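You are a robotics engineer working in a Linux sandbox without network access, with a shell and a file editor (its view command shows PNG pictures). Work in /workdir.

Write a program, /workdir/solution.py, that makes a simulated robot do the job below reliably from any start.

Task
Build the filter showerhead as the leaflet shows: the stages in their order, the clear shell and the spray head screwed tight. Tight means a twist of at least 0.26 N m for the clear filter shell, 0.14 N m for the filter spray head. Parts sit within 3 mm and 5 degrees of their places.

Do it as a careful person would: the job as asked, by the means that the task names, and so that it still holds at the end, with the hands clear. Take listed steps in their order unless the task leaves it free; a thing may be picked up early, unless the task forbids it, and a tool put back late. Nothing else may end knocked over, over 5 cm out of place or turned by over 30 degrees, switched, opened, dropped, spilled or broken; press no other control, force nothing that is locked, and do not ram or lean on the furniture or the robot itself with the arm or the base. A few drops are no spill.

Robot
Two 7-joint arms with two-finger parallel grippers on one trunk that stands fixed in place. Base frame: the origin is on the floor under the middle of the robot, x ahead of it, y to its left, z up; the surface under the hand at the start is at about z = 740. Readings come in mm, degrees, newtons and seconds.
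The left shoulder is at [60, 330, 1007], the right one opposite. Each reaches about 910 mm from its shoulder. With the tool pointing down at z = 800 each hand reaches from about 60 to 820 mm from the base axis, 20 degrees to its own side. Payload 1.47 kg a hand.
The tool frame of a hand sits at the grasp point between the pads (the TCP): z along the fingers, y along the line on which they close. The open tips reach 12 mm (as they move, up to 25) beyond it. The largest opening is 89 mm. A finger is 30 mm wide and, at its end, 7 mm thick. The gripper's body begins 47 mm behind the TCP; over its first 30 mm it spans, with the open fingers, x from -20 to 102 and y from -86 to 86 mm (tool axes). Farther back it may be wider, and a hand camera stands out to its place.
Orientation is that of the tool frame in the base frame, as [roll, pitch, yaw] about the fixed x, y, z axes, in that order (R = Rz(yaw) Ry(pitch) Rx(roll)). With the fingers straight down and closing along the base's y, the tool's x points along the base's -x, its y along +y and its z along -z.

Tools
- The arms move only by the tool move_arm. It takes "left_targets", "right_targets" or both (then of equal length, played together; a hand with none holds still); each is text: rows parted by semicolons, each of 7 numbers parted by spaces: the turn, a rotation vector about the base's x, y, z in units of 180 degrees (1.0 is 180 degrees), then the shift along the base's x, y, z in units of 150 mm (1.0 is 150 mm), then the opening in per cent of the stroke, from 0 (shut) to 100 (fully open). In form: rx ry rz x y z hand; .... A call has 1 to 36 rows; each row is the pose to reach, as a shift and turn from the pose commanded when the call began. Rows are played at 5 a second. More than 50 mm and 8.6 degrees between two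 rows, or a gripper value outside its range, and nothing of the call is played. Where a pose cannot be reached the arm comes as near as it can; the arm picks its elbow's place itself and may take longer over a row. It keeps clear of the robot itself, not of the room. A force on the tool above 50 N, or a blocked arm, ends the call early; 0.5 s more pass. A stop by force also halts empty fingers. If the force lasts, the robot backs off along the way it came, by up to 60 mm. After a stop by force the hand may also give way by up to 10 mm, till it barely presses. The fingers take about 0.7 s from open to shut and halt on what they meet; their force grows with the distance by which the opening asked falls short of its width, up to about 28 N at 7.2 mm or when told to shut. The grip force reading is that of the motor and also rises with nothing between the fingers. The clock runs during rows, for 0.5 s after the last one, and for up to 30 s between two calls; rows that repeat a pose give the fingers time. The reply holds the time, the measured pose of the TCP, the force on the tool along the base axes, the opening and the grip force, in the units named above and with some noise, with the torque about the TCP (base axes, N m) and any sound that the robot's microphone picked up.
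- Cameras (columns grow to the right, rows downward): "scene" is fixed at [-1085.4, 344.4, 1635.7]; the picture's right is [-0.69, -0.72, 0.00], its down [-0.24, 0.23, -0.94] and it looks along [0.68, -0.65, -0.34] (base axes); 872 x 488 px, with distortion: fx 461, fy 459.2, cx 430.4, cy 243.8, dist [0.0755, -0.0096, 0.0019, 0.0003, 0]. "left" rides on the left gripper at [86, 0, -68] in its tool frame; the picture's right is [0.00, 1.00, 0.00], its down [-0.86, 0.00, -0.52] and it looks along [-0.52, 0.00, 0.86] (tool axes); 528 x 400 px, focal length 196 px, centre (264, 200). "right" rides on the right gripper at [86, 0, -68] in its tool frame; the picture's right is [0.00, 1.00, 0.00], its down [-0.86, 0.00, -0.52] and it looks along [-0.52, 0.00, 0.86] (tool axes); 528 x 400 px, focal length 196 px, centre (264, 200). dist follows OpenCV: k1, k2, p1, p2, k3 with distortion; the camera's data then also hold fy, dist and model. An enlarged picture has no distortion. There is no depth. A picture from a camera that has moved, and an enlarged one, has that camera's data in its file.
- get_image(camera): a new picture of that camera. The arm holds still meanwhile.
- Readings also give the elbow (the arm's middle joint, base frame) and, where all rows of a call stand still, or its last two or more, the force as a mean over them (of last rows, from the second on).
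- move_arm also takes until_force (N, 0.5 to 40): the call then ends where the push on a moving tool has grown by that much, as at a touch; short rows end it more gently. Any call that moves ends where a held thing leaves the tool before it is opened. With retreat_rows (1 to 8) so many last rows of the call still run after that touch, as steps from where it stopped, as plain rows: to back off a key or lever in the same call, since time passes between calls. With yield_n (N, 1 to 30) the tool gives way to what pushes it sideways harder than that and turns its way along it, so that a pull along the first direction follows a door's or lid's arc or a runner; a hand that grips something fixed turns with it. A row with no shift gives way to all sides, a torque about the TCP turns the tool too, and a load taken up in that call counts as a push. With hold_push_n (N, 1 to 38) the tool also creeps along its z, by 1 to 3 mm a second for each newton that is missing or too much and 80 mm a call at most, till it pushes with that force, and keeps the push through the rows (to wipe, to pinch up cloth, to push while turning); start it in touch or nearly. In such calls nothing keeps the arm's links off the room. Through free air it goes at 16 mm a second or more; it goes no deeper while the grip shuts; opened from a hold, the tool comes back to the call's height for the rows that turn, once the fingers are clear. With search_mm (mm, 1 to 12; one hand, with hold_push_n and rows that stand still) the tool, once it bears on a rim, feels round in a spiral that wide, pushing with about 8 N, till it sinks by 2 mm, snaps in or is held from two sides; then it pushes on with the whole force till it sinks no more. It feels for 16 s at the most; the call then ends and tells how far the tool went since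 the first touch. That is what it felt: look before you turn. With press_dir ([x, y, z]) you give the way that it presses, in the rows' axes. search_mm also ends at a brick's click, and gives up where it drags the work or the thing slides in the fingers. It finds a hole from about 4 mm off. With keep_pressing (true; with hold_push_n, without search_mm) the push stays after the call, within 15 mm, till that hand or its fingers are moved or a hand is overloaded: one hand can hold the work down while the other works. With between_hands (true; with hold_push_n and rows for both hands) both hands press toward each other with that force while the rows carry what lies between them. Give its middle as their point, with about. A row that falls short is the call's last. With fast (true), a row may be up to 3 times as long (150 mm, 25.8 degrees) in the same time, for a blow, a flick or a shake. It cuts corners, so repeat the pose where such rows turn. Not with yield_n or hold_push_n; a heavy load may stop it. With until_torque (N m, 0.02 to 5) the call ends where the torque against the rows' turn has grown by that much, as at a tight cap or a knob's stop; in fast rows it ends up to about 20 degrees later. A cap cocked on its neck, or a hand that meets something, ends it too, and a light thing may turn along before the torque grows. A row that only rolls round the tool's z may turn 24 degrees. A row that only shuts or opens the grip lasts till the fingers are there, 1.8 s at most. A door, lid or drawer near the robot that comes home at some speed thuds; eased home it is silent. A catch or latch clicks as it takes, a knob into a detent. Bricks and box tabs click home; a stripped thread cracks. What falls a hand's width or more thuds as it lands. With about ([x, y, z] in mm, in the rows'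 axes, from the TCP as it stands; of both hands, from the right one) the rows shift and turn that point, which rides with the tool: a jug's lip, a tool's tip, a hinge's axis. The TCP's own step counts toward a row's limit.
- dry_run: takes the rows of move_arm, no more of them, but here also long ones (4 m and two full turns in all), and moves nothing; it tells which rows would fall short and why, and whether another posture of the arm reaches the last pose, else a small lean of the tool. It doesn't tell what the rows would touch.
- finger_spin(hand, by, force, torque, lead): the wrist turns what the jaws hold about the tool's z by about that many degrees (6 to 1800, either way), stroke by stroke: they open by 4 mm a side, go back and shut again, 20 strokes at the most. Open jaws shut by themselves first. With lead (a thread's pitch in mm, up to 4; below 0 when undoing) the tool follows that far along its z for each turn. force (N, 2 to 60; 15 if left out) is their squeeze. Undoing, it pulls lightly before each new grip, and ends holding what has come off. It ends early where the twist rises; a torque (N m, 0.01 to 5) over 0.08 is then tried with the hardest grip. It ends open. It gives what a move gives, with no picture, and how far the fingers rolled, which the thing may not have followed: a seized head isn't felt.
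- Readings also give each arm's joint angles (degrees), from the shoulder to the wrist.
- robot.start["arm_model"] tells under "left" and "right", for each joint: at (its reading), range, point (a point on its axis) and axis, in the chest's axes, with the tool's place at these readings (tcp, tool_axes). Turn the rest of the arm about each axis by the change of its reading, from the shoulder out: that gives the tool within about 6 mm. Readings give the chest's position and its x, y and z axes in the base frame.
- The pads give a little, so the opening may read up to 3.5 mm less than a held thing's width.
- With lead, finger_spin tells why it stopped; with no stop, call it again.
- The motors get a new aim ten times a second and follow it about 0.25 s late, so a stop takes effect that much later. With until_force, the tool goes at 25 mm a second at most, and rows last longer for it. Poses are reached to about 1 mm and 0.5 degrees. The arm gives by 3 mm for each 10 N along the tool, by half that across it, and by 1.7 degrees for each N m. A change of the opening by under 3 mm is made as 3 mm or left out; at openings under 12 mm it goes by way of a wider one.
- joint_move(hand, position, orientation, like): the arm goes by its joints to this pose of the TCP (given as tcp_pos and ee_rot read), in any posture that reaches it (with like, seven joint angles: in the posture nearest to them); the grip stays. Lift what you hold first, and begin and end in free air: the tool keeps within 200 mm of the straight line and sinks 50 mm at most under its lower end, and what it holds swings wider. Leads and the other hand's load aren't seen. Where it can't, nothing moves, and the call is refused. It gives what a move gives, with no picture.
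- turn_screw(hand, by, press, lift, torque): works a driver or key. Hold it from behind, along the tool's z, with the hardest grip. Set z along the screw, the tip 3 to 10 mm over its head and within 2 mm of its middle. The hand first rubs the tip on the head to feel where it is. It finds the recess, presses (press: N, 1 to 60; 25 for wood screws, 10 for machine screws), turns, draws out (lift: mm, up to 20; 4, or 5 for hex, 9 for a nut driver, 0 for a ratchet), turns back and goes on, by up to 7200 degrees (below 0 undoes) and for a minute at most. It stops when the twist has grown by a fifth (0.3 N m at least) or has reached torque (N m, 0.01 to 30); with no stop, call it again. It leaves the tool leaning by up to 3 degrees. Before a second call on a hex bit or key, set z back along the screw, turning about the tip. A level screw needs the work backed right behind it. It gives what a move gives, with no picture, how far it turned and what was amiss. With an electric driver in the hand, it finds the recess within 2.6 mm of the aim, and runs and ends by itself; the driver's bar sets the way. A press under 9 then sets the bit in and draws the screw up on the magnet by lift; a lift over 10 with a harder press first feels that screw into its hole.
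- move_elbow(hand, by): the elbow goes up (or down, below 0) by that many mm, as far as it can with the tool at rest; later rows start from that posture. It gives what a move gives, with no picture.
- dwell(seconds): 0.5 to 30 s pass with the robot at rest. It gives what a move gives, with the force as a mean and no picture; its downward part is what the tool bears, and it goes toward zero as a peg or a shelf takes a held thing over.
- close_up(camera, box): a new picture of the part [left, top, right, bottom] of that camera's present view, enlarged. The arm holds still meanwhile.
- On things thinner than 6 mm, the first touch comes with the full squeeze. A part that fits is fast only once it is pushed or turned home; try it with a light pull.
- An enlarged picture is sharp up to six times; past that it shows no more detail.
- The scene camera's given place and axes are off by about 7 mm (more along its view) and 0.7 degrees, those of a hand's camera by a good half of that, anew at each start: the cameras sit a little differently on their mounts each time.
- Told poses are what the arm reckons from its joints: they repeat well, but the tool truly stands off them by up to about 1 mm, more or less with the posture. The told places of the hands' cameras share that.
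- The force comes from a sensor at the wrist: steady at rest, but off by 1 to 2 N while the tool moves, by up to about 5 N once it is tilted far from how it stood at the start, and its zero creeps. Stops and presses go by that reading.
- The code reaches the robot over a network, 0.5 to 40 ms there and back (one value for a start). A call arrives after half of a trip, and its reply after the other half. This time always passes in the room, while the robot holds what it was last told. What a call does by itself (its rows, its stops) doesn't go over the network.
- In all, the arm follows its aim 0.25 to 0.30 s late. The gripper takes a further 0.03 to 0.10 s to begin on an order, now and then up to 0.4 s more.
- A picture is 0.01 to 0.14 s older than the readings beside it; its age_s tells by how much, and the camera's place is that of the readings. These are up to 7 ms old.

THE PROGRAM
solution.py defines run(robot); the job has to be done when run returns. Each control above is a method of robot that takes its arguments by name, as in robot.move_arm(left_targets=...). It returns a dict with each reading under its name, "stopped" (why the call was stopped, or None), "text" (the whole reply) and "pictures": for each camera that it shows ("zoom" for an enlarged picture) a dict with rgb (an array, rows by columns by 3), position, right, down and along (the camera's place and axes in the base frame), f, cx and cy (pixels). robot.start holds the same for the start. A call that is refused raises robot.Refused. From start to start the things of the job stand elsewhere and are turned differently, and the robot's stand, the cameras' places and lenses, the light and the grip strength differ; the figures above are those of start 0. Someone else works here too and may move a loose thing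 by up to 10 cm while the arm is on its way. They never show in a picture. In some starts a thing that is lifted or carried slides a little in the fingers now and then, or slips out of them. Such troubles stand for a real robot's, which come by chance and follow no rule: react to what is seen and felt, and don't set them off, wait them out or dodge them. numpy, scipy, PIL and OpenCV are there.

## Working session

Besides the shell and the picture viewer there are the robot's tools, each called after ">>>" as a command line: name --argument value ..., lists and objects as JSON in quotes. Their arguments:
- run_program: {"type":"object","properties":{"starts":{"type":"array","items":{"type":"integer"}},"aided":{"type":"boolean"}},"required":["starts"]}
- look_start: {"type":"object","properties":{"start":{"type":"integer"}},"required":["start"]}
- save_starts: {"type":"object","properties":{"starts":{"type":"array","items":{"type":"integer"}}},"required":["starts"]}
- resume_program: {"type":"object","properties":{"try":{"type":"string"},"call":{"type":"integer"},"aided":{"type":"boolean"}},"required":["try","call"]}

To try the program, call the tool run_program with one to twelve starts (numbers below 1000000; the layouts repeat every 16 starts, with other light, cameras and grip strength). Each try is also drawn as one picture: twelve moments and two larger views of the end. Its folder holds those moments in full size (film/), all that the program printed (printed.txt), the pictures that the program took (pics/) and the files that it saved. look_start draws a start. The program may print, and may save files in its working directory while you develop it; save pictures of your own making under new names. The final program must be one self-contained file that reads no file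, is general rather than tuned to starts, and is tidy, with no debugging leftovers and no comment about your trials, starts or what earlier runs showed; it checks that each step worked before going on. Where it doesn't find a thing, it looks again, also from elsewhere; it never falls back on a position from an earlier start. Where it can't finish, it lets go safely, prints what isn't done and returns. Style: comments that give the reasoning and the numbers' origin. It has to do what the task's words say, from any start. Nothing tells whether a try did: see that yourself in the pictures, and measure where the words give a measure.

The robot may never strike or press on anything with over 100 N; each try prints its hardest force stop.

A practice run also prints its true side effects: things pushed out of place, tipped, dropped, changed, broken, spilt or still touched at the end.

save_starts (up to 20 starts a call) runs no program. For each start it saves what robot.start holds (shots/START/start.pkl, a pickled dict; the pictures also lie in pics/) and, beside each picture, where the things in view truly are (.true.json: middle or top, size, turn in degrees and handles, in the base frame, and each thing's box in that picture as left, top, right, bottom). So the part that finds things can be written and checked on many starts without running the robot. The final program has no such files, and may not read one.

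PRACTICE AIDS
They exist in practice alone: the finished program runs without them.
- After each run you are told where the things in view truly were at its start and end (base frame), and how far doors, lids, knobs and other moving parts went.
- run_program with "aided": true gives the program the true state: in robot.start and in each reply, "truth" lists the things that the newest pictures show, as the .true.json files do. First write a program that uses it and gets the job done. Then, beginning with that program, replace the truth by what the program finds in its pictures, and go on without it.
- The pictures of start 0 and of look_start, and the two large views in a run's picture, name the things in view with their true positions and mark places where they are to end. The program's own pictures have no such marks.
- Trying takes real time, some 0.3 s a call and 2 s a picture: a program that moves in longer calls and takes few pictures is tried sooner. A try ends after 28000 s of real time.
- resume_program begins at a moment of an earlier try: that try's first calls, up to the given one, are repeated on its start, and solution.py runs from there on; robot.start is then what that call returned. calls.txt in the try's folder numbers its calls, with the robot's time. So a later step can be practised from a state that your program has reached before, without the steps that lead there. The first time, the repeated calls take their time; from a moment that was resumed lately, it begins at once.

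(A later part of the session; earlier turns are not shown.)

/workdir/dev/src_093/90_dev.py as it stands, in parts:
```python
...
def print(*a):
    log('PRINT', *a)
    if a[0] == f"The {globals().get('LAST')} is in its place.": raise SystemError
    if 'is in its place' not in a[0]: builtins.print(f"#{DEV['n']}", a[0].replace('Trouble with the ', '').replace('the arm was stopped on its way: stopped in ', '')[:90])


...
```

```bash
cd /workdir/dev; cat > t_pics.py <<'E'
import sys,glob,cv2,numpy as np
run,s,lo,hi=sys.argv[1:5]; ims=[]; W=int(sys.argv[5]) if len(sys.argv)>5 else 264; n=1320//W; Hh=int(W*0.76)
for f in sorted(glob.glob(f'/workdir/runs/{run}_start{s}/pics/*.png'),key=lambda f:int(f.split('/')[-1].split('_')[0])):
    k=int(f.split('/')[-1].split('_')[0])
    if int(lo)<=k<=int(hi):
        im=cv2.imread(f); im=cv2.resize(im,(W,int(W*im.shape[0]/im.shape[1])),interpolation=cv2.INTER_AREA)
        c=np.zeros((Hh,W,3),np.uint8); c[:min(Hh,im.shape[0])]=im[:Hh]
        cv2.putText(c,f.split('/')[-1],(4,16),0,0.5,(0,255,255),1); ims.append(c)
while len(ims)%n: ims.append(ims[0]*0)
cv2.imwrite('a.png',np.vstack([np.hstack(ims[i:i+n]) for i in range(0,len(ims),n)]))
E
python t_pics.py 096 75003 149 215
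```

```text
(no output)
```

View /workdir/dev/a.png

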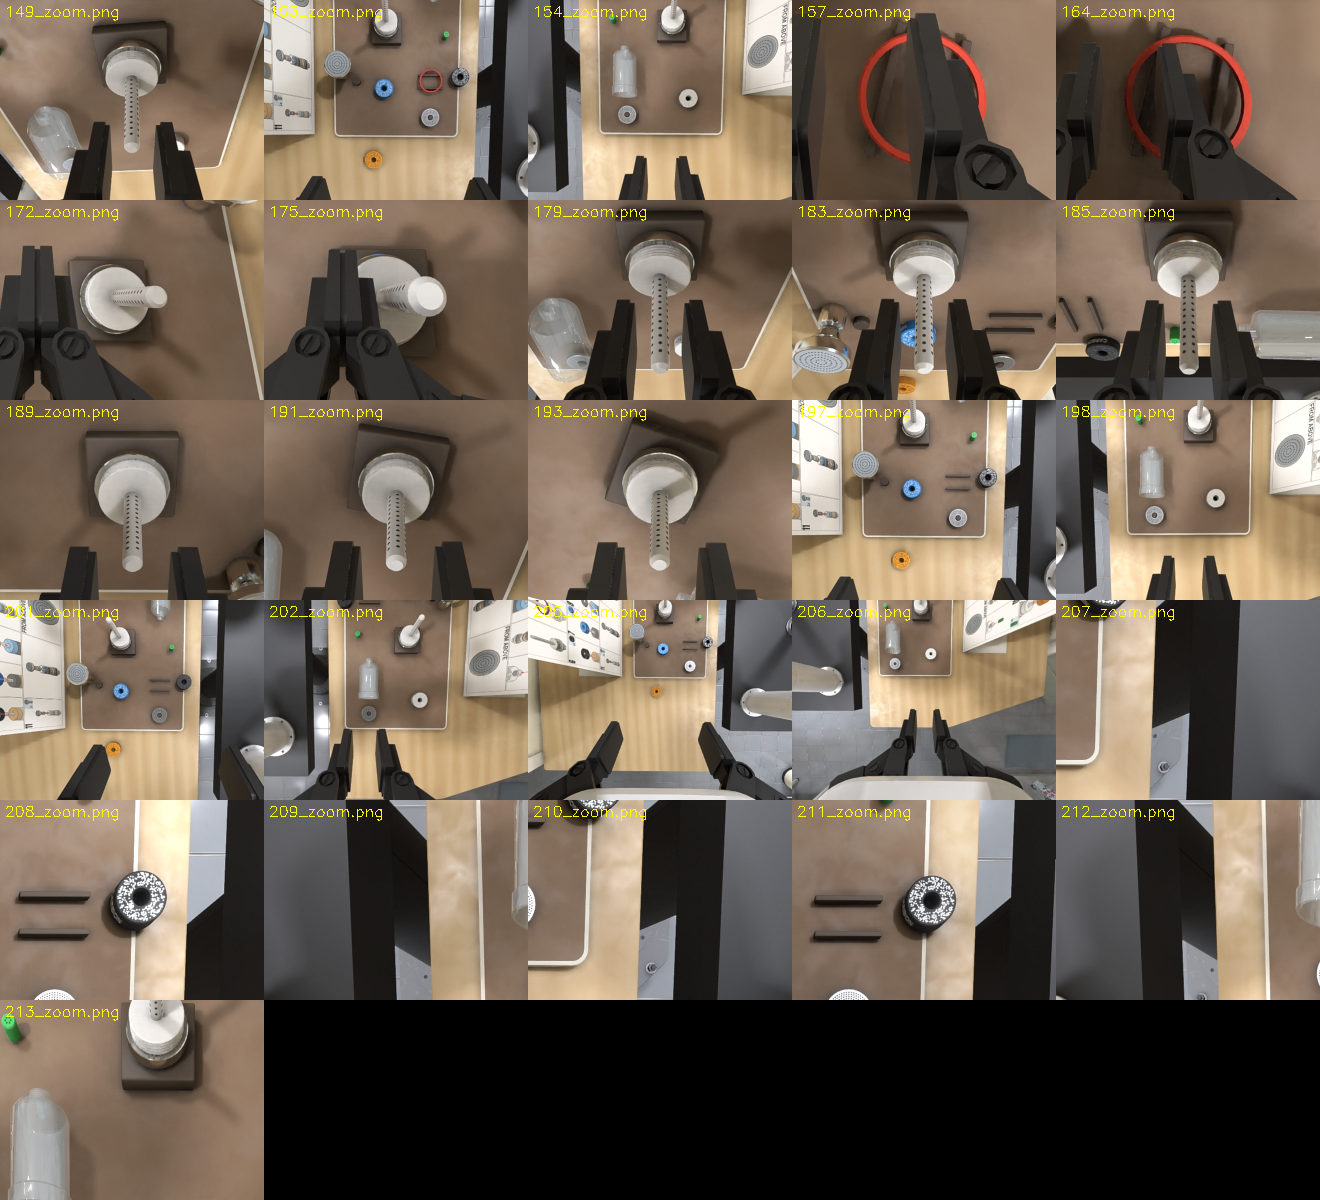

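```bash
cd /workdir/dev; cat src/55_bench.py
```

```text
# ------------------------------------------------------- moving and looking

HOVER = 70  # mm over a grip at which the fingertips clear every part
# Lookouts over each half of the board: the camera's shift ahead and outward, and the radius in view.
LOOKOUTS = ((0, 250, 250), (-100, 190, 300), (40, 340, 450), (-60, 280, 450))
# Winding, lean, distance and the target's place in the picture; the last ones stand in for those that fail.
CALIBRATION_VIEWS = ((90, -30, 400, 0, 0), (20, 0, 260, 0, 0), (90, 10, 270, 0, -35), (135, -20, 280, 35, 0),
                     (135, -20, 280, -35, 0), (180, -10, 400, 0, -20), (250, 0, 260, 0, 0), (170, -25, 260, 0, 0),
                     (210, 15, 270, 0, -30), (290, 10, 280, 0, -10), (140, -35, 330, 0, 0), (45, -15, 300, 0, 0),
                     (0, 10, 290, 0, -20), (110, -35, 270, 0, 10))


class Bench:
    """Both arms, and what they know of the table. One arm works at a time."""

    def __init__(self, robot):
        self.arms = Arm(robot, "left"), Arm(robot, "right")
        self.table, self.parts = None, []

    # -- moving

    def route(self, arm, goal):
        """Straight up, across and straight down to the goal, as low as leaves 15 mm to spare.
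        Empty where the arm can't reach that high."""
        relief, points, way = Relief(self.table), arm.cloud(), [arm.hand] + arm.way(arm.hand, goal)
        steps = [[start] + arm.way(start, end, 10) for start, end in zip(way, way[1:])]
        needed = [max(max(-relief.headroom(hand.world(points), 15), 15 - relief.headroom(hand.world(points), 2))
                      for hand in step) for step in steps]
        for first, last in sorted(itertools.product(range(0, 200, 10), repeat=2), key=sum):
            lifts = np.linspace(first, last, len(way))
            across = [hand.shifted(UP * lift) for hand, lift in zip(way, lifts)]
            if (np.minimum(lifts[1:], lifts[:-1]) >= needed).all() and arm.strain(*across[:0:-2]) < np.inf:
                # A repeated pose keeps the lagging arm from cutting the corner.
                return (arm.way(arm.hand, across[0], 15) + across[:bool(first)]
                        + [hand for leg in zip(across, across[1:]) for hand in arm.way(*leg, 48)]  # a row takes 50 mm
                        + (across[-1:] * 2 + arm.way(across[-1], goal, 15) if last else []))
        return []

    def travel(self, arm, goal):
        if arm.joints[5] < 0 or not arm.follow(self.route(arm, goal)):
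            # A flipped wrist or a drifted elbow is set right well away from the work, and the way begun from there.
            rest = self.rest(arm)
            arm.shift(UP * np.clip(rest.origin[2] - arm.hand.origin[2], 0, 200))
            if not arm.follow(arm.way(arm.hand, rest)):
                arm.shift(rest.origin - arm.hand.origin)
            arm.swing_to(rest)
            if not arm.follow(self.route(arm, goal)):
                arm.missed.append(goal)
                raise Failure("the arm doesn't reach its aim")

    def rest(self, arm):
        return Frame([REST[0], arm.sign * REST[1], self.table.board.origin[2] + 320], tool(arm.sign * 60))

    def park(self, arm):
        rest = self.rest(arm)
        if norm(arm.hand.origin - rest.origin) > 20:
            self.travel(arm, rest)
            if abs(arm.posture(rest) - arm.joints).max() > 30:  # rows let the elbow drift
                arm.swing_to(rest)

    def withdraw(self):
        for arm in self.by_turn() if self.table else ():
            self.park(arm)

    def by_turn(self):
        """The arm that is at work, then the other."""
        return sorted(self.arms, key=lambda arm: arm is not self.arm)

    def use(self, arm):
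        self.arm = arm
        self.park(self.by_turn()[1])
        return arm

    def vantage(self, points, candidates):
        """Goes to the first of these hands that is free and whose camera has the points in sight.
        Tells whether there was one."""
        arm, relief = self.arm, Relief(self.table)
        for hand in candidates:
            eye, q = hand.world(CAMERA.origin), CAMERA.local(hand.local(points))
            seen = (abs(q[:, :2]) < 0.9 * q[:, 2:]).all(1) & ~behind_hand(hand, arm.opening, eye, points)
            for part, pose in [*self.table.loose.items()] + ([(arm.part, hand.world(arm.hold))] if arm.part else []):
                seen &= ~part.shape.hides(pose, points, eye)
            if seen.mean() > 0.9 and relief.headroom(hand.world(arm.cloud()), 15) > 0 and arm.strain(hand) < np.inf:
                if self.route(arm, hand):
                    self.travel(arm, hand)
                    return True
        return False

    # -- getting to know the place

    def prepare(self, retries=2):
        try:
            self.take_stock()
        except Failure as trouble:
            if not retries:
                raise
            print(f"Trouble in looking round: {trouble}.")
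            self.withdraw()
            self.prepare(retries - 1)

    def take_stock(self):
        """Finds the board, calibrates the cameras, reads the leaflet and finds the parts."""
        self.find_board()
        table = self.table
        next(self.leaflet_views())  # for now only so that the arms keep clear of it
        sockets, filled = zip(*(self.calibrate(self.use(arm)) for arm in self.arms))
        shared = np.mean(sockets, 0)
        for arm, socket in zip(self.arms, sockets):
            arm.offset, arm.hand = arm.offset + socket - shared, arm.hand.shifted(shared - socket)
        table.board = table.board.shifted(shared - table.board.world(SOCKET))
        readings = (read_leaflet(view, table.leaflet) for view in self.leaflet_views())
        self.parts = kit(next(order for order in readings if order))
        if any(filled):
            table.built = self.parts[:1]
        self.survey(self.parts[len(table.built):])

    def lookout(self, arm, middle, ahead, outward):
        """The camera looks straight down from 440 mm over the board, higher than the leaflet stands."""
        axes = tool(arm.sign * 90, -28)
        eye = np.minimum(middle, [520, np.inf, np.inf]) + [ahead, arm.sign * outward, 440]
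        return Frame(eye - axes @ CAMERA.origin, axes)

    def find_board(self):
        """Anywhere on the table (z = 740) that both arms reach."""
        guess = Frame([480, 0, 740 - TABLE_TOP], np.eye(3))
        for ahead, outward, _ in LOOKOUTS:
            for arm in self.arms:
                arm.swing_to(self.lookout(arm, guess.origin, ahead, outward))
            views = [arm.look() for arm in self.arms]
            board = find_frame(views, BORDER, guess, 240, 15, (10,))
            if board:
                self.table = Table(board)
                return
        raise Failure("the work board isn't in sight")

    def leaflet_views(self):
        """Pictures of the leaflet behind the board, from one place after another.
        Each is aimed at where the last one showed it."""
        table = self.table
        for distance, arm in itertools.product((480, 430, 530), self.by_turn()):
            guess = table.leaflet or table.board.shifted([220, 0, TABLE_TOP])
            middle = guess.world(SHEET_MIDDLE)
            self.use(arm)
            if self.vantage(middle[None], [viewpoint(middle, tool(0, lean), distance, 0, -12) for lean in (33, 45)]):
                view = arm.look(middle, 240 if table.leaflet else 300)
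                leaflet = find_frame([view], SHEET, guess, 140, 25, (10, 3.3, 1.1))
                if leaflet:
                    table.leaflet = leaflet
                    yield view
        raise Failure("the leaflet can't be read")

    def calibrate(self, arm):
        """Finds how the camera sits on its mount, from views of the socket (or of the base, should
        that stand in it already) from all sides. Returns where this arm reckons the socket to be,
        and whether the base is in it."""
        guess, yaw = self.table.board.world(SOCKET), bearing(self.table.board.axes[:, 0])
        seen, filled = [], 0
        for winding, lean, *place in CALIBRATION_VIEWS:
            if len(seen) < 8 and self.vantage(guess[None], [viewpoint(guess, tool(arm.sign * winding, lean), *place)]):
                view = arm.look(guess + UP * 10, 55)
                socket = find_socket(view, guess, yaw, 20)
                if socket is None:
                    poses = [Pose(guess - UP * (SOCKET[2] + z)) for z in (-10, -5, 0, 5, 10)]
                    pose = fit(BASE, [view], search(BASE, view, poses, grid(20, 1))[0], (10, 10, 10), 0.5)
                    log('   base in socket?', pose)  #DEV
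                    if pose.quality > 0.6:
                        socket, filled = pose.at(SOCKET[2]), filled + 1
                if socket is not None:
                    seen.append((view, (socket - view.eye) @ view.axes))
        if len(seen) < 5:
            raise Failure("the board's socket isn't in sight")

        def errors(unknowns):
            rows = [unknowns[:3] / 5, unknowns[3:6] / 0.5]  # the mount's stated errors, in mm and degrees
            for view, point in seen:
                view.remount(unknowns[:6])
                error = (unknowns[6:] - view.eye) @ view.axes - point
                # A view tells the direction to 0.25 mm, the distance about seven times worse.
                rows.append((error - 0.85 * unit(point) * (error @ unit(point))) / 0.25)
            return np.concatenate(rows)

        solution = least_squares(errors, np.r_[np.zeros(6), guess], loss="soft_l1").x
        log('CAL', arm.side, len(seen), solution, norm(errors(solution)[6:].reshape(-1, 3)) / 4)  #DEV
        arm.mount_error = solution[:6]
        return solution[6:], filled > len(seen) / 2

    # -- finding things

    def overlook(self, ahead, outward, radius):
        """Each arm's picture of its half of the table. Notes where the board is by now,
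        and forgets the parts that no longer lie where they did."""
        table = self.table
        for arm in self.by_turn():
            self.travel(arm, self.lookout(arm, table.board.origin, ahead, outward))
        views = {arm: arm.look(table.board.world(LEFT * arm.sign * 170), radius) for arm in self.arms}
        board = (find_frame(views.values(), BORDER, table.board, 12, 2, (3, 1))
                 or find_frame(views.values(), BORDER, table.board, 120, 20, (10, 3, 1)) or table.board)
        error = board.world(SOCKET) - table.board.world(SOCKET)  # up to 4 mm from this high; more is a true shift
        table.board = board.shifted(-error * (norm(error) < 4))
        for arm, view in views.items():
            arm.brown = view.brown = table.brown(view)
        table.loose = {part: pose for part, pose in table.loose.items()
                       if table.under(part) or any(table.still_there(part, view) for view in views.values())}
        return views

    def survey(self, wanted):
        """Looks where the loose parts are by now, from more lookouts while a wanted part is missing."""
        table, tried = self.table, collections.defaultdict(list)
        for lookout in LOOKOUTS:
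            views = self.overlook(*lookout)
            # The pale parts are told apart best in this order: the most marked pattern first, cotton last.
            parts = sorted(self.parts, key=lambda part: [HEAD, SCREEN, SHELL, BASE, part.shape].index(part.shape))
            patches = collections.defaultdict(list)
            for toppled, part in itertools.product((False, True), parts):
                known = table.loose[part].quality if part in table.loose else 0
                if part not in (*table.built, self.arm.part) and known < SURE + 0.1:
                    # A single picture is trusted less where a toppled part is concerned, which can lie in many ways.
                    tilts, needed = (part.tilts[1:], SURE + 0.2) if toppled else (part.tilts[:1], SURE - 0.05)
                    patches[part] += self.identify(part, views, tilts, max(known, needed))
            for part in wanted:
                patches[part].sort(key=lambda rough: -rough.quality)
                points = [rough.at(part.shape.height / 2) for rough in patches[part]]
                points = [point for point in points if all(norm(point - other) > 30 for other in tried[part])]
                if points and part not in table.loose:
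                    tried[part].append(points[0])
                    self.look_round(part, points[0])
            if all(part in table.loose for part in wanted):
                return

    def seek(self, part):
        self.survey([part])
        if part not in self.table.loose:
            raise Failure(f"the {part.name} isn't in sight")

    def identify(self, part, views, tilts, best_fit):
        """Takes a close look at the patches that might be the part, and notes the best if it beats best_fit.
        Returns their rough poses."""
        table, best_patch = self.table, 0
        patches = [(rough, arm) for arm in views for tilt in tilts for rough in table.spot(part, views[arm], tilt)]
        for rough, arm in sorted(patches, key=lambda patch: -patch[0].quality)[:6]:
            if rough.quality < best_patch - 0.15:
                break
            view = arm.look(rough.at(part.shape.height / 2), 70)
            pose = table.examine(part, view, rough)
            pose.quality -= 0.1 * sum(norm(other.foot - pose.foot) < 8 for other in table.refuted[part])
            log('   candidate', part.name, rough, '->', pose, versus(part, pose))  #DEV
            if pose.quality > best_fit and part.looks_right(view, pose):
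                table.loose[part], best_patch, best_fit = pose, rough.quality, pose.quality
        return [rough for rough, _ in patches]

    def look_round(self, part, point):
        """Seeks a part that may lean on something near the point, in pictures from three sides."""
        table, views = self.table, []
        arm = self.use(self.arms[int(point[1] < 0)])
        hands = [viewpoint(point, tool(arm.sign * winding, lean), distance)
                 for distance in (320, 400) for lean in (0, -20) for winding in range(0, 300, 20)]
        while len(views) < 3 and self.vantage(point[None], hands):
            views.append(arm.look(point, 45 + max(part.shape.radius, part.shape.height / 2)).among(table.things(part)))
            hands = [hand for hand in hands if angle(hand.world(CAMERA.origin) - point, views[-1].eye - point) > 36]
        pose = find_freely(part.shape, views, point, 30) if len(views) > 1 else Pose(point)
        log('ROUND', part.name, pose, versus(part, pose))  #DEV
        if pose.quality > SURE and any(part.looks_right(view, pose) for view in views):
            table.loose[part] = pose

    def inspect(self, part):
        """The exact pose of a loose part that the hand is over."""
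        arm, table = self.arm, self.table
        view = arm.look_at(part.shape, table.loose[part])
        pose = table.examine(part, view, table.loose[part])
        log('INSPECT', part.name, table.loose[part], '->', pose, versus(part, pose))  #DEV
        if pose.quality < SURE:
            table.refuted[part].append(table.loose.pop(part))
            raise Failure("it isn't where it was")
        table.loose[part] = pose
        return pose, view

    def locate_stack(self, over):
        """Looks exactly where the next part has to go: from as near to this hand as the view is free,
        because the arm's small errors change with its posture."""
        arm, table = self.arm, self.table
        socket, seat = table.board.world(SOCKET), table.seat(self.parts[0])
        radius, heights = (25, np.linspace(30, table.top() - seat.foot[2], 5)) if table.built else (18, SOCKET[2:])
        points = np.concatenate([seat.at(height) + level(np.arange(0, 360, 30)) * radius for height in heights])
        middle = points.mean(0)
        for winding in (0, 60, -60):
            near = [] if winding else [over.shifted(by) for by in sorted(grid(160, 20), key=norm)]
            places = (0, -25), (0, -34), (35, 0), (-35, 0)  # in the picture, past what the hand holds
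            upright = [viewpoint(middle, tool(arm.sign * (arm.winding(over) + winding + by), lean), 280, *place)
                       for by in (0, 40, -40) for lean in (-25, 0) for place in places]
            if not self.vantage(points, near + upright):
                continue
            view = arm.look(middle, 12 + norm(points - middle).max())
            if table.built:
                drift = table.drift(view, {arm.part: arm.hand.world(arm.hold)})
            else:
                found = find_socket(view, socket, bearing(table.board.axes[:, 0]), 6)
                drift = None if found is None else found - socket
                log('LOCATE socket', socket, found)  #DEV
            if drift is not None:
                table.board = table.board.shifted(drift * [1, 1, 0])
                return
        raise Failure("the work isn't where it was")

    def check_hold(self):
        """Looks how the part sits in the fingers by now."""
        arm, expected = self.arm, self.arm.hand.world(self.arm.hold)
        view = arm.look_at(arm.part.shape, expected, 18)
        pose = find_held(arm.part, view, expected)
        arm.askew = pose.quality < SURE or angle(pose.axis, expected.axis) > 12  # a look errs by 8 at worst
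        if arm.askew:
            raise Failure(f"the {arm.part.name} doesn't sit in the fingers as it should")
        arm.hold = arm.hand.local(pose)
        return view

    def seen_on_stack(self, part):
        """How the part sits on what is built, seen from low down where heights show well; None if it isn't there."""
        arm, table, seat = self.arm, self.table, self.table.seat(part)
        highest = table.top() - seat.foot[2] + 2
        middle, rim = seat.at(part.shape.height / 2), level(np.arange(0, 360, 20)) * part.shape.radius
        first, size, views = arm.winding(arm.hand), part.shape.radius + 14 + (highest + part.shape.height) / 3, []
        pose = None
        for winding in first + np.array([0, 180, 90, 270]):
            if self.vantage(middle + rim, (viewpoint(middle, tool(arm.sign * (winding + by), lean), 240)
                                           for lean in (15, 0) for by in (0, -25, 25))):
                views.append(arm.look(middle + UP * highest / 3, size))
                pose = table.on_stack(part, views) or pose
                # Glare can blur a rim, so one look alone doesn't overrule what the hand has felt.
                if len(views) == 3 or pose and (views[1:] or part not in table.fast or table.seated(part, pose)):
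                    break
        return pose
```

```bash
cd /workdir; cat dev/src/30_arm.py; cat > solution.py <<'E'
def run(robot):
    print(robot.start['stopped']); print(robot.start['text'][:1500])
    for i in range(6):
        r=robot.get_image(camera='left')
        print(r['time_s'] if 'time_s' in r else '', [ (t.get('name'),t.get('middle')) for t in r.get('truth',[]) if 'seal' in str(t.get('name'))] if isinstance(r.get('truth'),list) else str(r.get('truth'))[:300])
        robot.dwell(seconds=0.5)
E
```

```text
# ----------------------------------------------------------------- the robot

STROKE = 88.8  # what the opening reads when the fingers are wide open
# A hand's camera in its tool frame; the axes are right, down and along.
CAMERA = Frame([86.5, 0.5, -67.0], np.array([[0, 1, 0], [-0.8565, 0, -0.5162], [-0.5162, 0, 0.8565]]).T)
FRONT_BOXES = 7  # so many of hand_boxes lie in front of the camera
SHOULDER, REST = (60, 330), (330, 430)  # of the left arm; a resting hand stands in front of its shoulder


def tip(opening):
    """How far the fingertips reach beyond the TCP: they swing on links of 55 mm,
    from 12 mm when open to 25 mm at most."""
    return np.sqrt(55 ** 2 - (opening / 2 - 8.9) ** 2) - 30


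def hand_boxes(opening):
    """The hand as boxes (lowest and highest corner) in the tool frame: from the robot's
    description, and farther back as measured in pictures."""
    y, z = opening / 2, tip(opening)
    finger = [((-16, y, z - 42), (16, y + 7, z)),  # pad
              ((-8, y + 7, z - 42), (8, y + 13, z - 8)),  # its backing
              ((-15, y + 2, z - 66), (15, y + 24, z - 42))]  # knuckle
    finger += [((a[0], -b[1], a[2]), (b[0], -a[1], b[2])) for a, b in finger]
    return np.array(finger + [((-21, -54, -80), (21, 54, -47)),  # palm
                              ((-8, -y - 44, -95), (8, y + 44, -47)),  # outer links
                              ((-61, -59, -150), (41, 59, -76)),  # body
                              ((67, -25, -108), (108, 25, -56)),  # camera
                              ((30, -12, -138), (93, 12, -88)),  # its strut
                              ((-55, -55, -210), (55, 55, -150)),  # flange
                              ((-75, -75, -340), (75, 75, -210))], float)  # wrist


@functools.lru_cache(maxsize=None)
def hand_cloud(opening):
    """Points on the hand's surface in the tool frame: 3 mm apart on the fingers, 7 mm elsewhere."""
    faces = []
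    for low, high in hand_boxes(opening):
        ticks = [np.linspace(a, b, int((b - a) / (3 if high[2] > 0 else 7)) + 2) for a, b in zip(low, high)]
        points = np.stack(np.meshgrid(*ticks), -1).reshape(-1, 3)
        faces.append(points[((points == low) | (points == high)).any(1)])
    return np.concatenate(faces)


def behind_hand(hand, opening, eye, points):
    """Which points the hand hides from its own camera at eye."""
    eye, rays = hand.local(eye), (points - eye) @ hand.axes + 1e-9
    hidden = np.zeros(points.shape[:-1], bool)
    for box in hand_boxes(opening)[:FRONT_BOXES]:
        low, high = (box[0] - eye) / rays, (box[1] - eye) / rays
        enter, leave = np.minimum(low, high).max(-1), np.maximum(low, high).min(-1)
        hidden |= (enter < leave) & (enter < 1) & (leave > 0)
    return hidden


def viewpoint(point, axes, distance, right=0.0, down=0.0):
    """The hand with these axes whose camera sees the point at this distance,
    so many degrees right of and under the picture's middle."""
    ray = unit(np.r_[np.tan(np.radians([right, down])), 1])
    return Frame(point - axes @ CAMERA.world(ray * distance), axes)


class Arm:
    """One arm with its gripper and camera."""

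    def __init__(self, robot, side):
        self.robot, self.side, self.sign = robot, side, 1 if side == "left" else -1
        self.model = {name: np.array(value) for name, value in robot.start["arm_model"][side].items()}
        self.chest = np.array(robot.start["chest position"])
        self.lens = robot.start["pictures"][side]
        self.mount_error = np.zeros(6)
        self.offset = np.zeros(3)  # of this arm's told places from the frame that both arms share
        self.gap = STROKE  # the opening asked for
        self.part = self.hold = None  # what the hand holds, and its pose in the tool frame
        self.askew = False  # whether it has been seen not to have that pose
        self.brown = None  # the board's tint in this arm's camera
        self.missed = []  # poses that it didn't reach in the present step
        self.read(robot.start)

    def read(self, reply):
        position, orientation, self.force, self.torque, self.joints = (
            np.array(reply[f"{self.side}_{name}"], float)
            for name in ("tcp_pos", "ee_rot", "wrist_force", "wrist_torque", "joint angles"))
        self.hand = Frame(position - self.offset, Rotation.from_euler("xyz", orientation, degrees=True).as_matrix())
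        self.opening = float(reply[self.side + "_opening"])
        self.stopped = reply.get("stopped")
        trace(self, reply)  #DEV

    # -- kinematics

    def forward(self, joints):
        """The hand at these joint angles, and each joint's point and axis."""
        rotation, shift, points, axes = np.eye(3), self.chest, [], []
        turns = turn(self.model["axis"] * (joints - self.model["at"])[:, None])
        for point, axis, own in zip(self.model["point"], self.model["axis"], turns):
            points.append(rotation @ point + shift)
            axes.append(rotation @ axis)
            rotation, shift = rotation @ own, points[-1] - rotation @ own @ point
        hand = Frame(rotation @ self.model["tcp"] + shift, rotation @ self.model["tool_axes"].T)
        return hand, np.array(points), np.array(axes)

    def winding(self, hand):
        """The hand's heading, counted toward the arm's own side from -30 to 330 degrees:
        that is the last joint's range, so a hand must never turn through -30."""
        return (self.sign * (bearing(hand.axes[:, 1]) - 90) + 30) % 360 - 30

    def posture(self, hand):
        """Joint angles with the elbow up that put the hand there; None where it is out of reach."""
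        azimuth = -self.sign * bearing(hand.world(-UP * 250) - self.chest - self.model["point"][0])
        joints = np.array([azimuth, 0, 0, 115, 0, 65, azimuth - 180 + self.winding(hand)])
        freedom = np.array([1, 1, 0.3, 1, 1, 1, 1])
        for _ in range(20):
            now, points, pivots = self.forward(joints)
            error = np.r_[(hand.origin - now.origin) / 5, turn_of(hand.axes @ now.axes.T)]  # 5 mm count as a degree
            if norm(error) < 0.2:
                return joints
            slopes = np.r_[np.radians(np.cross(pivots, now.origin - points)).T / 5, pivots.T] * freedom
            change = freedom * (slopes.T @ np.linalg.solve(slopes @ slopes.T + 0.002 * np.eye(6), error))
            joints = joints + change * min(1, 25 / abs(change).max())
        return None

    def allows(self, hand):
        """Whether the pose is within the last joint's range, keeps the wrist away from
        the other, resting arm, and isn't like one that the arm has just failed to reach."""
        mirrored = hand.world(-UP * 210)[:2] * [1, -self.sign]
        return (-15 <= self.winding(hand) <= 305 and norm(mirrored - SHOULDER) > 270 and norm(mirrored - REST) > 220
                and all(norm(turn_of(hand.axes @ other.axes.T)) > 10 or norm(hand.origin - other.origin) > 200
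                        for other in self.missed))

    def strain(self, *hands):
        """By how many degrees these poses bring the arm too near to a joint's end, a straight elbow
        or a straight wrist (where it flips over); infinite from 18 on."""
        worst = 0.0
        for hand in hands:
            joints = self.posture(hand) if self.allows(hand) else None
            if joints is None:
                return np.inf
            spare = np.minimum(joints - self.model["range"][:, 0], self.model["range"][:, 1] - joints)
            wrist = joints[5] * np.sin(np.radians(max(abs(joints[4]), 90)))  # its least bend as the hand comes upright
            worst = max(worst, *([28, 28, 28, 24, 28, 28, 33] - spare), 48 - joints[3], 30 - wrist)
            if worst > 18:
                return np.inf
        return worst

    def way(self, start, goal, step=40.0):
        """Poses along the straight way, the hand turning the way that its wrist allows.
        A slanting hand comes upright for the turn, or the wrist might pass through straight."""
        twist = self.sign * (self.winding(goal) - self.winding(start))
        if min(slant(start), slant(goal)) > 20 and abs(twist) > 20:
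            middle = Frame((start.origin + goal.origin) / 2, tool(self.sign * self.winding(start) + twist / 2))
            return self.way(start, middle, step) + self.way(middle, goal, step)
        tip_over, by = turn_of(turn(-UP * twist) @ goal.axes @ start.axes.T), goal.origin - start.origin
        count = int(np.ceil(max(norm(by) / step, norm(UP * twist + tip_over) / 7, 1)))
        return [Frame(start.origin + by * s, turn(UP * twist * s) @ turn(tip_over * s) @ start.axes)
                for s in np.arange(1, count + 1) / count]

    def cloud(self):
        """Points on the hand, at its present opening and the one asked for, and wherever the held part may be."""
        own = hand_cloud(round(self.opening))
        if not self.part:
            return np.r_[own, hand_cloud(round(self.gap))]
        held = np.vstack([self.part.shape.cloud(self.hold) - self.hold.axis * by for by in {0, self.part.slide}])
        return np.r_[own, unit(cube(5, 1)) * norm(held).max() if self.askew else held]

    # -- motion

    def call(self, control, **arguments):
        try:
            self.read(control(**arguments))
        except self.robot.Refused as refusal:
            raise Failure(f"the robot refused a move ({refusal})") from refusal

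    def row_to(self, goal):
        """The turn and the shift that take the hand to the goal."""
        return turn_of(goal.axes @ self.hand.axes.T), goal.origin - self.hand.origin

    def play(self, rows, **options):
        """rows: (turn, shift) from the commanded pose. Tells whether the options ended the call."""
        opening = np.clip(self.gap / STROKE * 100, 0, 100)
        text = "; ".join(" ".join(f"{v:.5f}" for v in (*np.divide(rotation, 180), *np.divide(shift, 150), opening))
                         for rotation, shift in rows)
        self.call(self.robot.move_arm, **{self.side + "_targets": text}, **options)
        if self.stopped and np.any(rows) and not options:
            raise Failure("the arm was stopped on its way: " + self.stopped)
        return bool(self.stopped)

    def shift(self, by, step=40.0, rest=0, **options):
        """A straight move from the commanded pose, step mm a row, then rest rows standing still."""
        count = int(np.clip(np.ceil(norm(by) / step), 1, 36 - rest))
        shares = [(k + 1) / count for k in range(count)] + [1] * rest
        return self.play([(0 * UP, by * share) for share in shares], **options)

    def roll(self, by, step, lead=0.0, **options):
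        """Turns an upright hand clockwise, step degrees a row, sinking by lead mm a turn."""
        turns = np.linspace(0, by, int(abs(by) / step) + 2)[1:]
        return self.play([(-UP * t, -UP * lead * t / 360) for t in turns], fast=True, **options)

    def follow(self, way):
        """Through free air along these poses. Tells whether the hand got to the last."""
        for first in range(0, len(way), 20):  # 20 rows stay under the half turn that a rotation vector can tell
            leg = way[first:first + 20]
            self.play([self.row_to(hand) for hand in leg + leg[-1:]])
            twist, off = self.row_to(leg[-1])
            if norm(off) > 6 or norm(twist) > 1.5:  # several times the arm's stated 1 mm and 0.5 degrees
                return False
        return bool(way)

    def settle(self, goal, within=0.4):
        """Moves exactly. A joint sticks till it is about 0.1 degrees off its aim, which leaves the
        tool up to a millimetre off; so the aim is nudged about until the reading is right."""
        if norm(self.row_to(goal)).max() > 3:
            self.follow(self.way(self.hand, goal, 20))
        for attempt in range(6):
            twist, off = self.row_to(goal)
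            if max(norm(off), norm(twist)) > 8:
                raise Failure("the arm doesn't reach its aim")
            twist = twist * (norm(twist) > 0.4)
            if norm(off * [1, 1, 0.4]) < within + 0.04 * attempt and not twist.any():
                break
            nudge = off * (0.5 if norm(off) < 1.5 else 1)
            self.play([(twist, nudge + UP * lift) for lift in (3, 1.5, 0, 0)])

    def lower(self, height, force, step=5.0):
        """Straight down to this height of the TCP, or till something bears the hand; after a
        mere graze it goes on. Returns how far short it ended."""
        before = np.inf
        while height + 0.5 < self.hand.origin[2] < before - 1:
            before = self.hand.origin[2]
            if not self.shift(UP * (height - before), step, rest=1, until_force=force):
                break
        short = self.hand.origin[2] - height
        if short > 2 and not self.stopped:  # the arm has given way and still presses
            self.shift(UP * short, until_force=40)
        return short

    def grip(self, gap):
        self.gap = gap
        self.shift(0 * UP, rest=1)

    def swing_to(self, goal, joints=None, halvings=3):
        """Goes to a pose by the joints, into the elbow-up posture whatever the present one is.
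        The robot refuses a way that sags by over 50 mm; each half of it sags only a quarter as much."""
        joints = self.posture(goal) if joints is None else joints
        try:
            self.call(self.robot.joint_move, hand=self.side, position=(goal.origin + self.offset).tolist(),
                      orientation=Rotation.from_matrix(goal.axes).as_euler("xyz", degrees=True).tolist(),
                      like=joints.tolist())
        except Failure:
            if not halvings:
                raise
            between = (self.joints + joints) / 2
            middle = Frame((self.hand.origin + goal.origin) / 2, self.forward(between)[0].axes)
            self.swing_to(middle, between, halvings - 1)
            self.swing_to(goal, joints, halvings - 1)

    # -- the camera

    def look(self, point=None, radius=0.0):
        """A picture; given a point, an enlarged one of the ball with this radius round it."""
        if point is None:
            return View(self.robot.get_image(camera=self.side)["pictures"][self.side], self)
        q = CAMERA.local(self.hand.local(point)) - self.mount_error[:3]
        size = np.array(self.lens["rgb"].shape[1::-1])
        middle = np.array([self.lens["cx"], self.lens["cy"]]) + self.lens["f"] * q[:2] / q[2]
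        share = np.clip(2 * radius * self.lens["f"] * norm(q) / q[2] ** 2 / size[1], 1 / 6, 1)
        corner = np.clip(middle - size * share / 2, 0, size * (1 - share))
        box = np.round(np.r_[corner, corner + size * share]).astype(int).tolist()
        return View(self.robot.close_up(camera=self.side, box=box)["pictures"]["zoom"], self)

    def look_at(self, shape, pose, spare=14.0):
        return self.look(pose.at(shape.height / 2), max(shape.radius, shape.height / 2) + spare)
```

>>> resume_program --try "096_start75003" --call 143 --aided true

```text
start 75003: the program ran to its end; ended at 226 s after 12 calls; force stops 0; side effects: sf seal is still touched; picture: runs/097_start75003/film.png
truly, at the start (base frame, mm): shower filter base middle [294.0, -84.0, 809.0], turned -26.0 degrees; filter housing seal middle [359.0, 84.0, 757.0], turned -90.0 degrees; steel filter screen middle [359.0, 175.0, 758.0], turned -90.0 degrees; cotton filter stage middle [512.0, -214.0, 755.0], turned 38.0 degrees; copper filter stage middle [503.0, 284.0, 747.0], turned -125.0 degrees; carbon filter stage middle [287.0, 75.0, 755.0], turned 104.0 degrees; mineral filter stage middle [475.0, 104.0, 755.0], turned 76.0 degrees; steel filter screen middle [359.0, -255.0, 758.0], turned -90.0 degrees; flow restrictor middle [325.0, -24.0, 757.0], turned -178.0 degrees; clear filter shell middle [546.0, -24.0, 776.0], turned 90.0 degrees; filter spray head middle [573.0, 65.0, 780.0], turned -178.0 degrees; brown work board middle [444.0, -40.0, 752.0], turned -90.0 degrees; shower filter leaflet middle [751.0, 8.0, 873.0], turned -91.0 degrees
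truly, at the end (base frame, mm): shower filter base middle [469.0, -40.0, 809.0], turned -30.0 degrees; filter housing seal middle [360.0, 84.0, 977.0], turned -87.0 degrees; steel filter screen middle [359.0, 175.0, 758.0], turned -90.0 degrees; cotton filter stage middle [512.0, -214.0, 755.0], turned 38.0 degrees; copper filter stage middle [503.0, 284.0, 747.0], turned -125.0 degrees; carbon filter stage middle [287.0, 75.0, 755.0], turned 104.0 degrees; mineral filter stage middle [475.0, 104.0, 755.0], turned 76.0 degrees; steel filter screen middle [359.0, -255.0, 758.0], turned -90.0 degrees; flow restrictor middle [325.0, -24.0, 757.0], turned -178.0 degrees; clear filter shell middle [357.0, -155.0, 776.0], turned 154.0 degrees; filter spray head middle [573.0, 65.0, 780.0], turned -178.0 degrees; brown work board middle [444.0, -40.0, 752.0], turned -90.0 degrees; shower filter leaflet middle [751.0, 8.0, 873.0], turned -91.0 degrees
None
time_s: 219.8
left_tcp_pos: [329.6, 429.9, 1068.0]
left_ee_rot: [-179.7, -0.3, -120.0]
left_wrist_force: [0.0, 0.0, 0.5]
left_wrist_torque: [-0.01, 0.0, 0.0]
left_opening: 88.7
left_gripper_force: 0.1
left_joint angles: [-15.8, -37.6, -3.4, 133.2, -1.7, 84.4, -138.3]
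left_elbow: [-72.9, 295.9, 1271.0]
right_tcp_pos: [344.8, 108.3, 1003.4]
right_ee_rot: [-179.7, -47.9, 15.0]
right_wrist_force: [0.2, 0.1, 0.8]
right_wrist_torque: [-0.03, 0.13, 0.0]
right_opening: 2.9
right_gripper_force: 22.8
right_joint angles: [-17.5, -41.5, 78.2, 135.9, 9.8, 20.8, 46.2]
right_elbow: [-101.8, -224.9, 1233.9]
right joints allow a turn about the tool's z of: [90.0, -270.0]
chest position: [0.0, -0.1, 1007.1]
chest axes: [[1.0, 0.0, 0.0], [0.0, 1.0, 0.0], [0.0, 0.0, 1.0]]
 [('filter housing seal', None)]
 [('filter housing seal', None)]
 [('filter housing seal', None)]
 [('filter housing seal', None)]
 [('filter housing seal', None)]
 [('filter housing seal', None)]
```

```bash
cd /workdir; cat > solution.py <<'E'
def run(robot):
    print(robot.start['stopped']); print('\n'.join(l for l in robot.start['text'].split('\n') if not l.startswith(('left','chest'))))
    r=robot.get_image(camera='right')
    print([t for t in r.get('truth',[]) if 'seal' in str(t.get('name'))])
E
```

```text
(no output)
```

>>> resume_program --try "096_start75003" --call 144 --aided true

```text
start 75003: the program ran to its end; ended at 224 s after 1 calls; force stops 0; side effects: sf seal is still touched; picture: runs/098_start75003/film.png
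truly, at the start (base frame, mm): shower filter base middle [294.0, -84.0, 809.0], turned -26.0 degrees; filter housing seal middle [359.0, 84.0, 757.0], turned -90.0 degrees; steel filter screen middle [359.0, 175.0, 758.0], turned -90.0 degrees; cotton filter stage middle [512.0, -214.0, 755.0], turned 38.0 degrees; copper filter stage middle [503.0, 284.0, 747.0], turned -125.0 degrees; carbon filter stage middle [287.0, 75.0, 755.0], turned 104.0 degrees; mineral filter stage middle [475.0, 104.0, 755.0], turned 76.0 degrees; steel filter screen middle [359.0, -255.0, 758.0], turned -90.0 degrees; flow restrictor middle [325.0, -24.0, 757.0], turned -178.0 degrees; clear filter shell middle [546.0, -24.0, 776.0], turned 90.0 degrees; filter spray head middle [573.0, 65.0, 780.0], turned -178.0 degrees; brown work board middle [444.0, -40.0, 752.0], turned -90.0 degrees; shower filter leaflet middle [751.0, 8.0, 873.0], turned -91.0 degrees
truly, at the end (base frame, mm): shower filter base middle [469.0, -40.0, 809.0], turned -30.0 degrees; filter housing seal middle [360.0, -427.0, 1044.0], turned 23.0 degrees; steel filter screen middle [359.0, 175.0, 758.0], turned -90.0 degrees; cotton filter stage middle [512.0, -214.0, 755.0], turned 38.0 degrees; copper filter stage middle [503.0, 284.0, 747.0], turned -125.0 degrees; mineral filter stage middle [475.0, 104.0, 755.0], turned 76.0 degrees; steel filter screen middle [359.0, -255.0, 758.0], turned -90.0 degrees; flow restrictor middle [325.0, -24.0, 757.0], turned -178.0 degrees; clear filter shell middle [357.0, -155.0, 776.0], turned 154.0 degrees; filter spray head middle [573.0, 65.0, 780.0], turned -178.0 degrees
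None
time_s: 224.0
right_tcp_pos: [330.1, -429.1, 1066.1]
right_ee_rot: [-179.9, 0.2, 120.1]
right_wrist_force: [-0.3, 0.2, 0.2]
right_wrist_torque: [-0.03, -0.03, -0.01]
right_opening: 2.9
right_gripper_force: 22.8
right_joint angles: [34.9, -50.1, -34.4, 131.8, -25.9, 92.5, -110.2]
right_elbow: [-83.8, -466.9, 1227.9]
right joints allow a turn about the tool's z of: [360.0, -120.0]
[{'name': 'filter housing seal', 'centre': [360.0, -427.0, 1044.0], 'size': [58.0, 58.0, 4.0], 'yaw': 23.0, 'tilt': 49, 'foot_top_z': [1016.0, 1071.0]}]
```

>>> resume_program --try "096_start75003" --call 142 --aided true

```text
start 75003: the program ran to its end; ended at 218 s after 1 calls; force stops 0; side effects: sf seal is still touched; picture: runs/099_start75003/film.png
truly, at the start (base frame, mm): shower filter base middle [294.0, -84.0, 809.0], turned -26.0 degrees; filter housing seal middle [359.0, 84.0, 757.0], turned -90.0 degrees; steel filter screen middle [359.0, 175.0, 758.0], turned -90.0 degrees; cotton filter stage middle [512.0, -214.0, 755.0], turned 38.0 degrees; copper filter stage middle [503.0, 284.0, 747.0], turned -125.0 degrees; carbon filter stage middle [287.0, 75.0, 755.0], turned 104.0 degrees; mineral filter stage middle [475.0, 104.0, 755.0], turned 76.0 degrees; steel filter screen middle [359.0, -255.0, 758.0], turned -90.0 degrees; flow restrictor middle [325.0, -24.0, 757.0], turned -178.0 degrees; clear filter shell middle [546.0, -24.0, 776.0], turned 90.0 degrees; filter spray head middle [573.0, 65.0, 780.0], turned -178.0 degrees; brown work board middle [444.0, -40.0, 752.0], turned -90.0 degrees; shower filter leaflet middle [751.0, 8.0, 873.0], turned -91.0 degrees
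truly, at the end (base frame, mm): shower filter base middle [469.0, -40.0, 809.0], turned -30.0 degrees; filter housing seal middle [360.0, 84.0, 778.0], turned -87.0 degrees; steel filter screen middle [359.0, 175.0, 758.0], turned -90.0 degrees; cotton filter stage middle [512.0, -214.0, 755.0], turned 38.0 degrees; copper filter stage middle [503.0, 284.0, 747.0], turned -125.0 degrees; carbon filter stage middle [287.0, 75.0, 755.0], turned 104.0 degrees; mineral filter stage middle [475.0, 104.0, 755.0], turned 76.0 degrees; steel filter screen middle [359.0, -255.0, 758.0], turned -90.0 degrees; flow restrictor middle [325.0, -24.0, 757.0], turned -178.0 degrees; clear filter shell middle [357.0, -155.0, 776.0], turned 154.0 degrees; filter spray head middle [573.0, 65.0, 780.0], turned -178.0 degrees; brown work board middle [444.0, -40.0, 752.0], turned -90.0 degrees; purple work board middle [524.0, -50.0, 536.0], turned -90.0 degrees; shower filter leaflet middle [751.0, 8.0, 873.0], turned -91.0 degrees
None
time_s: 218.1
right_tcp_pos: [345.0, 108.0, 802.5]
right_ee_rot: [-179.7, -47.9, 15.1]
right_wrist_force: [-0.2, 0.2, 0.1]
right_wrist_torque: [-0.04, 0.03, -0.03]
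right_opening: 2.9
right_gripper_force: 22.8
right_joint angles: [-45.4, -51.7, 117.4, 139.8, 18.0, -5.7, 57.5]
right_elbow: [-78.8, -122.9, 1169.9]
right joints allow a turn about the tool's z of: [10.0, -310.0]
[{'name': 'filter housing seal', 'centre': [360.0, 84.0, 778.0], 'size': [58.0, 58.0, 4.0], 'yaw': -87.0, 'tilt': 2, 'foot_top_z': [775.0, 781.0]}]
```

>>> resume_program --try "096_start75003" --call 145 --aided true

```text
start 75003: the program ran to its end; ended at 226 s after 1 calls; force stops 0; side effects: sf seal is still touched; picture: runs/100_start75003/film.png
truly, at the start (base frame, mm): shower filter base middle [294.0, -84.0, 809.0], turned -26.0 degrees; filter housing seal middle [359.0, 84.0, 757.0], turned -90.0 degrees; steel filter screen middle [359.0, 175.0, 758.0], turned -90.0 degrees; cotton filter stage middle [512.0, -214.0, 755.0], turned 38.0 degrees; copper filter stage middle [503.0, 284.0, 747.0], turned -125.0 degrees; carbon filter stage middle [287.0, 75.0, 755.0], turned 104.0 degrees; mineral filter stage middle [475.0, 104.0, 755.0], turned 76.0 degrees; steel filter screen middle [359.0, -255.0, 758.0], turned -90.0 degrees; flow restrictor middle [325.0, -24.0, 757.0], turned -178.0 degrees; clear filter shell middle [546.0, -24.0, 776.0], turned 90.0 degrees; filter spray head middle [573.0, 65.0, 780.0], turned -178.0 degrees; brown work board middle [444.0, -40.0, 752.0], turned -90.0 degrees; shower filter leaflet middle [751.0, 8.0, 873.0], turned -91.0 degrees
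truly, at the end (base frame, mm): shower filter base middle [469.0, -40.0, 809.0], turned -30.0 degrees; filter housing seal middle [360.0, -428.0, 1045.0], turned 23.0 degrees; steel filter screen middle [359.0, 175.0, 758.0], turned -90.0 degrees; cotton filter stage middle [512.0, -214.0, 755.0], turned 38.0 degrees; copper filter stage middle [503.0, 284.0, 747.0], turned -125.0 degrees; mineral filter stage middle [475.0, 104.0, 755.0], turned 76.0 degrees; steel filter screen middle [359.0, -255.0, 758.0], turned -90.0 degrees; flow restrictor middle [325.0, -24.0, 757.0], turned -178.0 degrees; clear filter shell middle [357.0, -155.0, 776.0], turned 154.0 degrees; filter spray head middle [573.0, 65.0, 780.0], turned -178.0 degrees
None
time_s: 225.8
right_tcp_pos: [329.9, -429.6, 1067.2]
right_ee_rot: [-179.8, 0.3, 120.2]
right_wrist_force: [-0.4, 0.1, 0.2]
right_wrist_torque: [-0.02, -0.05, -0.01]
right_opening: 2.9
right_gripper_force: 22.8
right_joint angles: [-18.7, -37.6, -0.9, 133.4, -0.9, 84.1, -139.5]
right_elbow: [-69.8, -286.9, 1270.9]
[{'name': 'filter housing seal', 'centre': [360.0, -428.0, 1045.0], 'size': [58.0, 58.0, 4.0], 'yaw': 23.0, 'tilt': 49, 'foot_top_z': [1017.0, 1072.0]}]
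```

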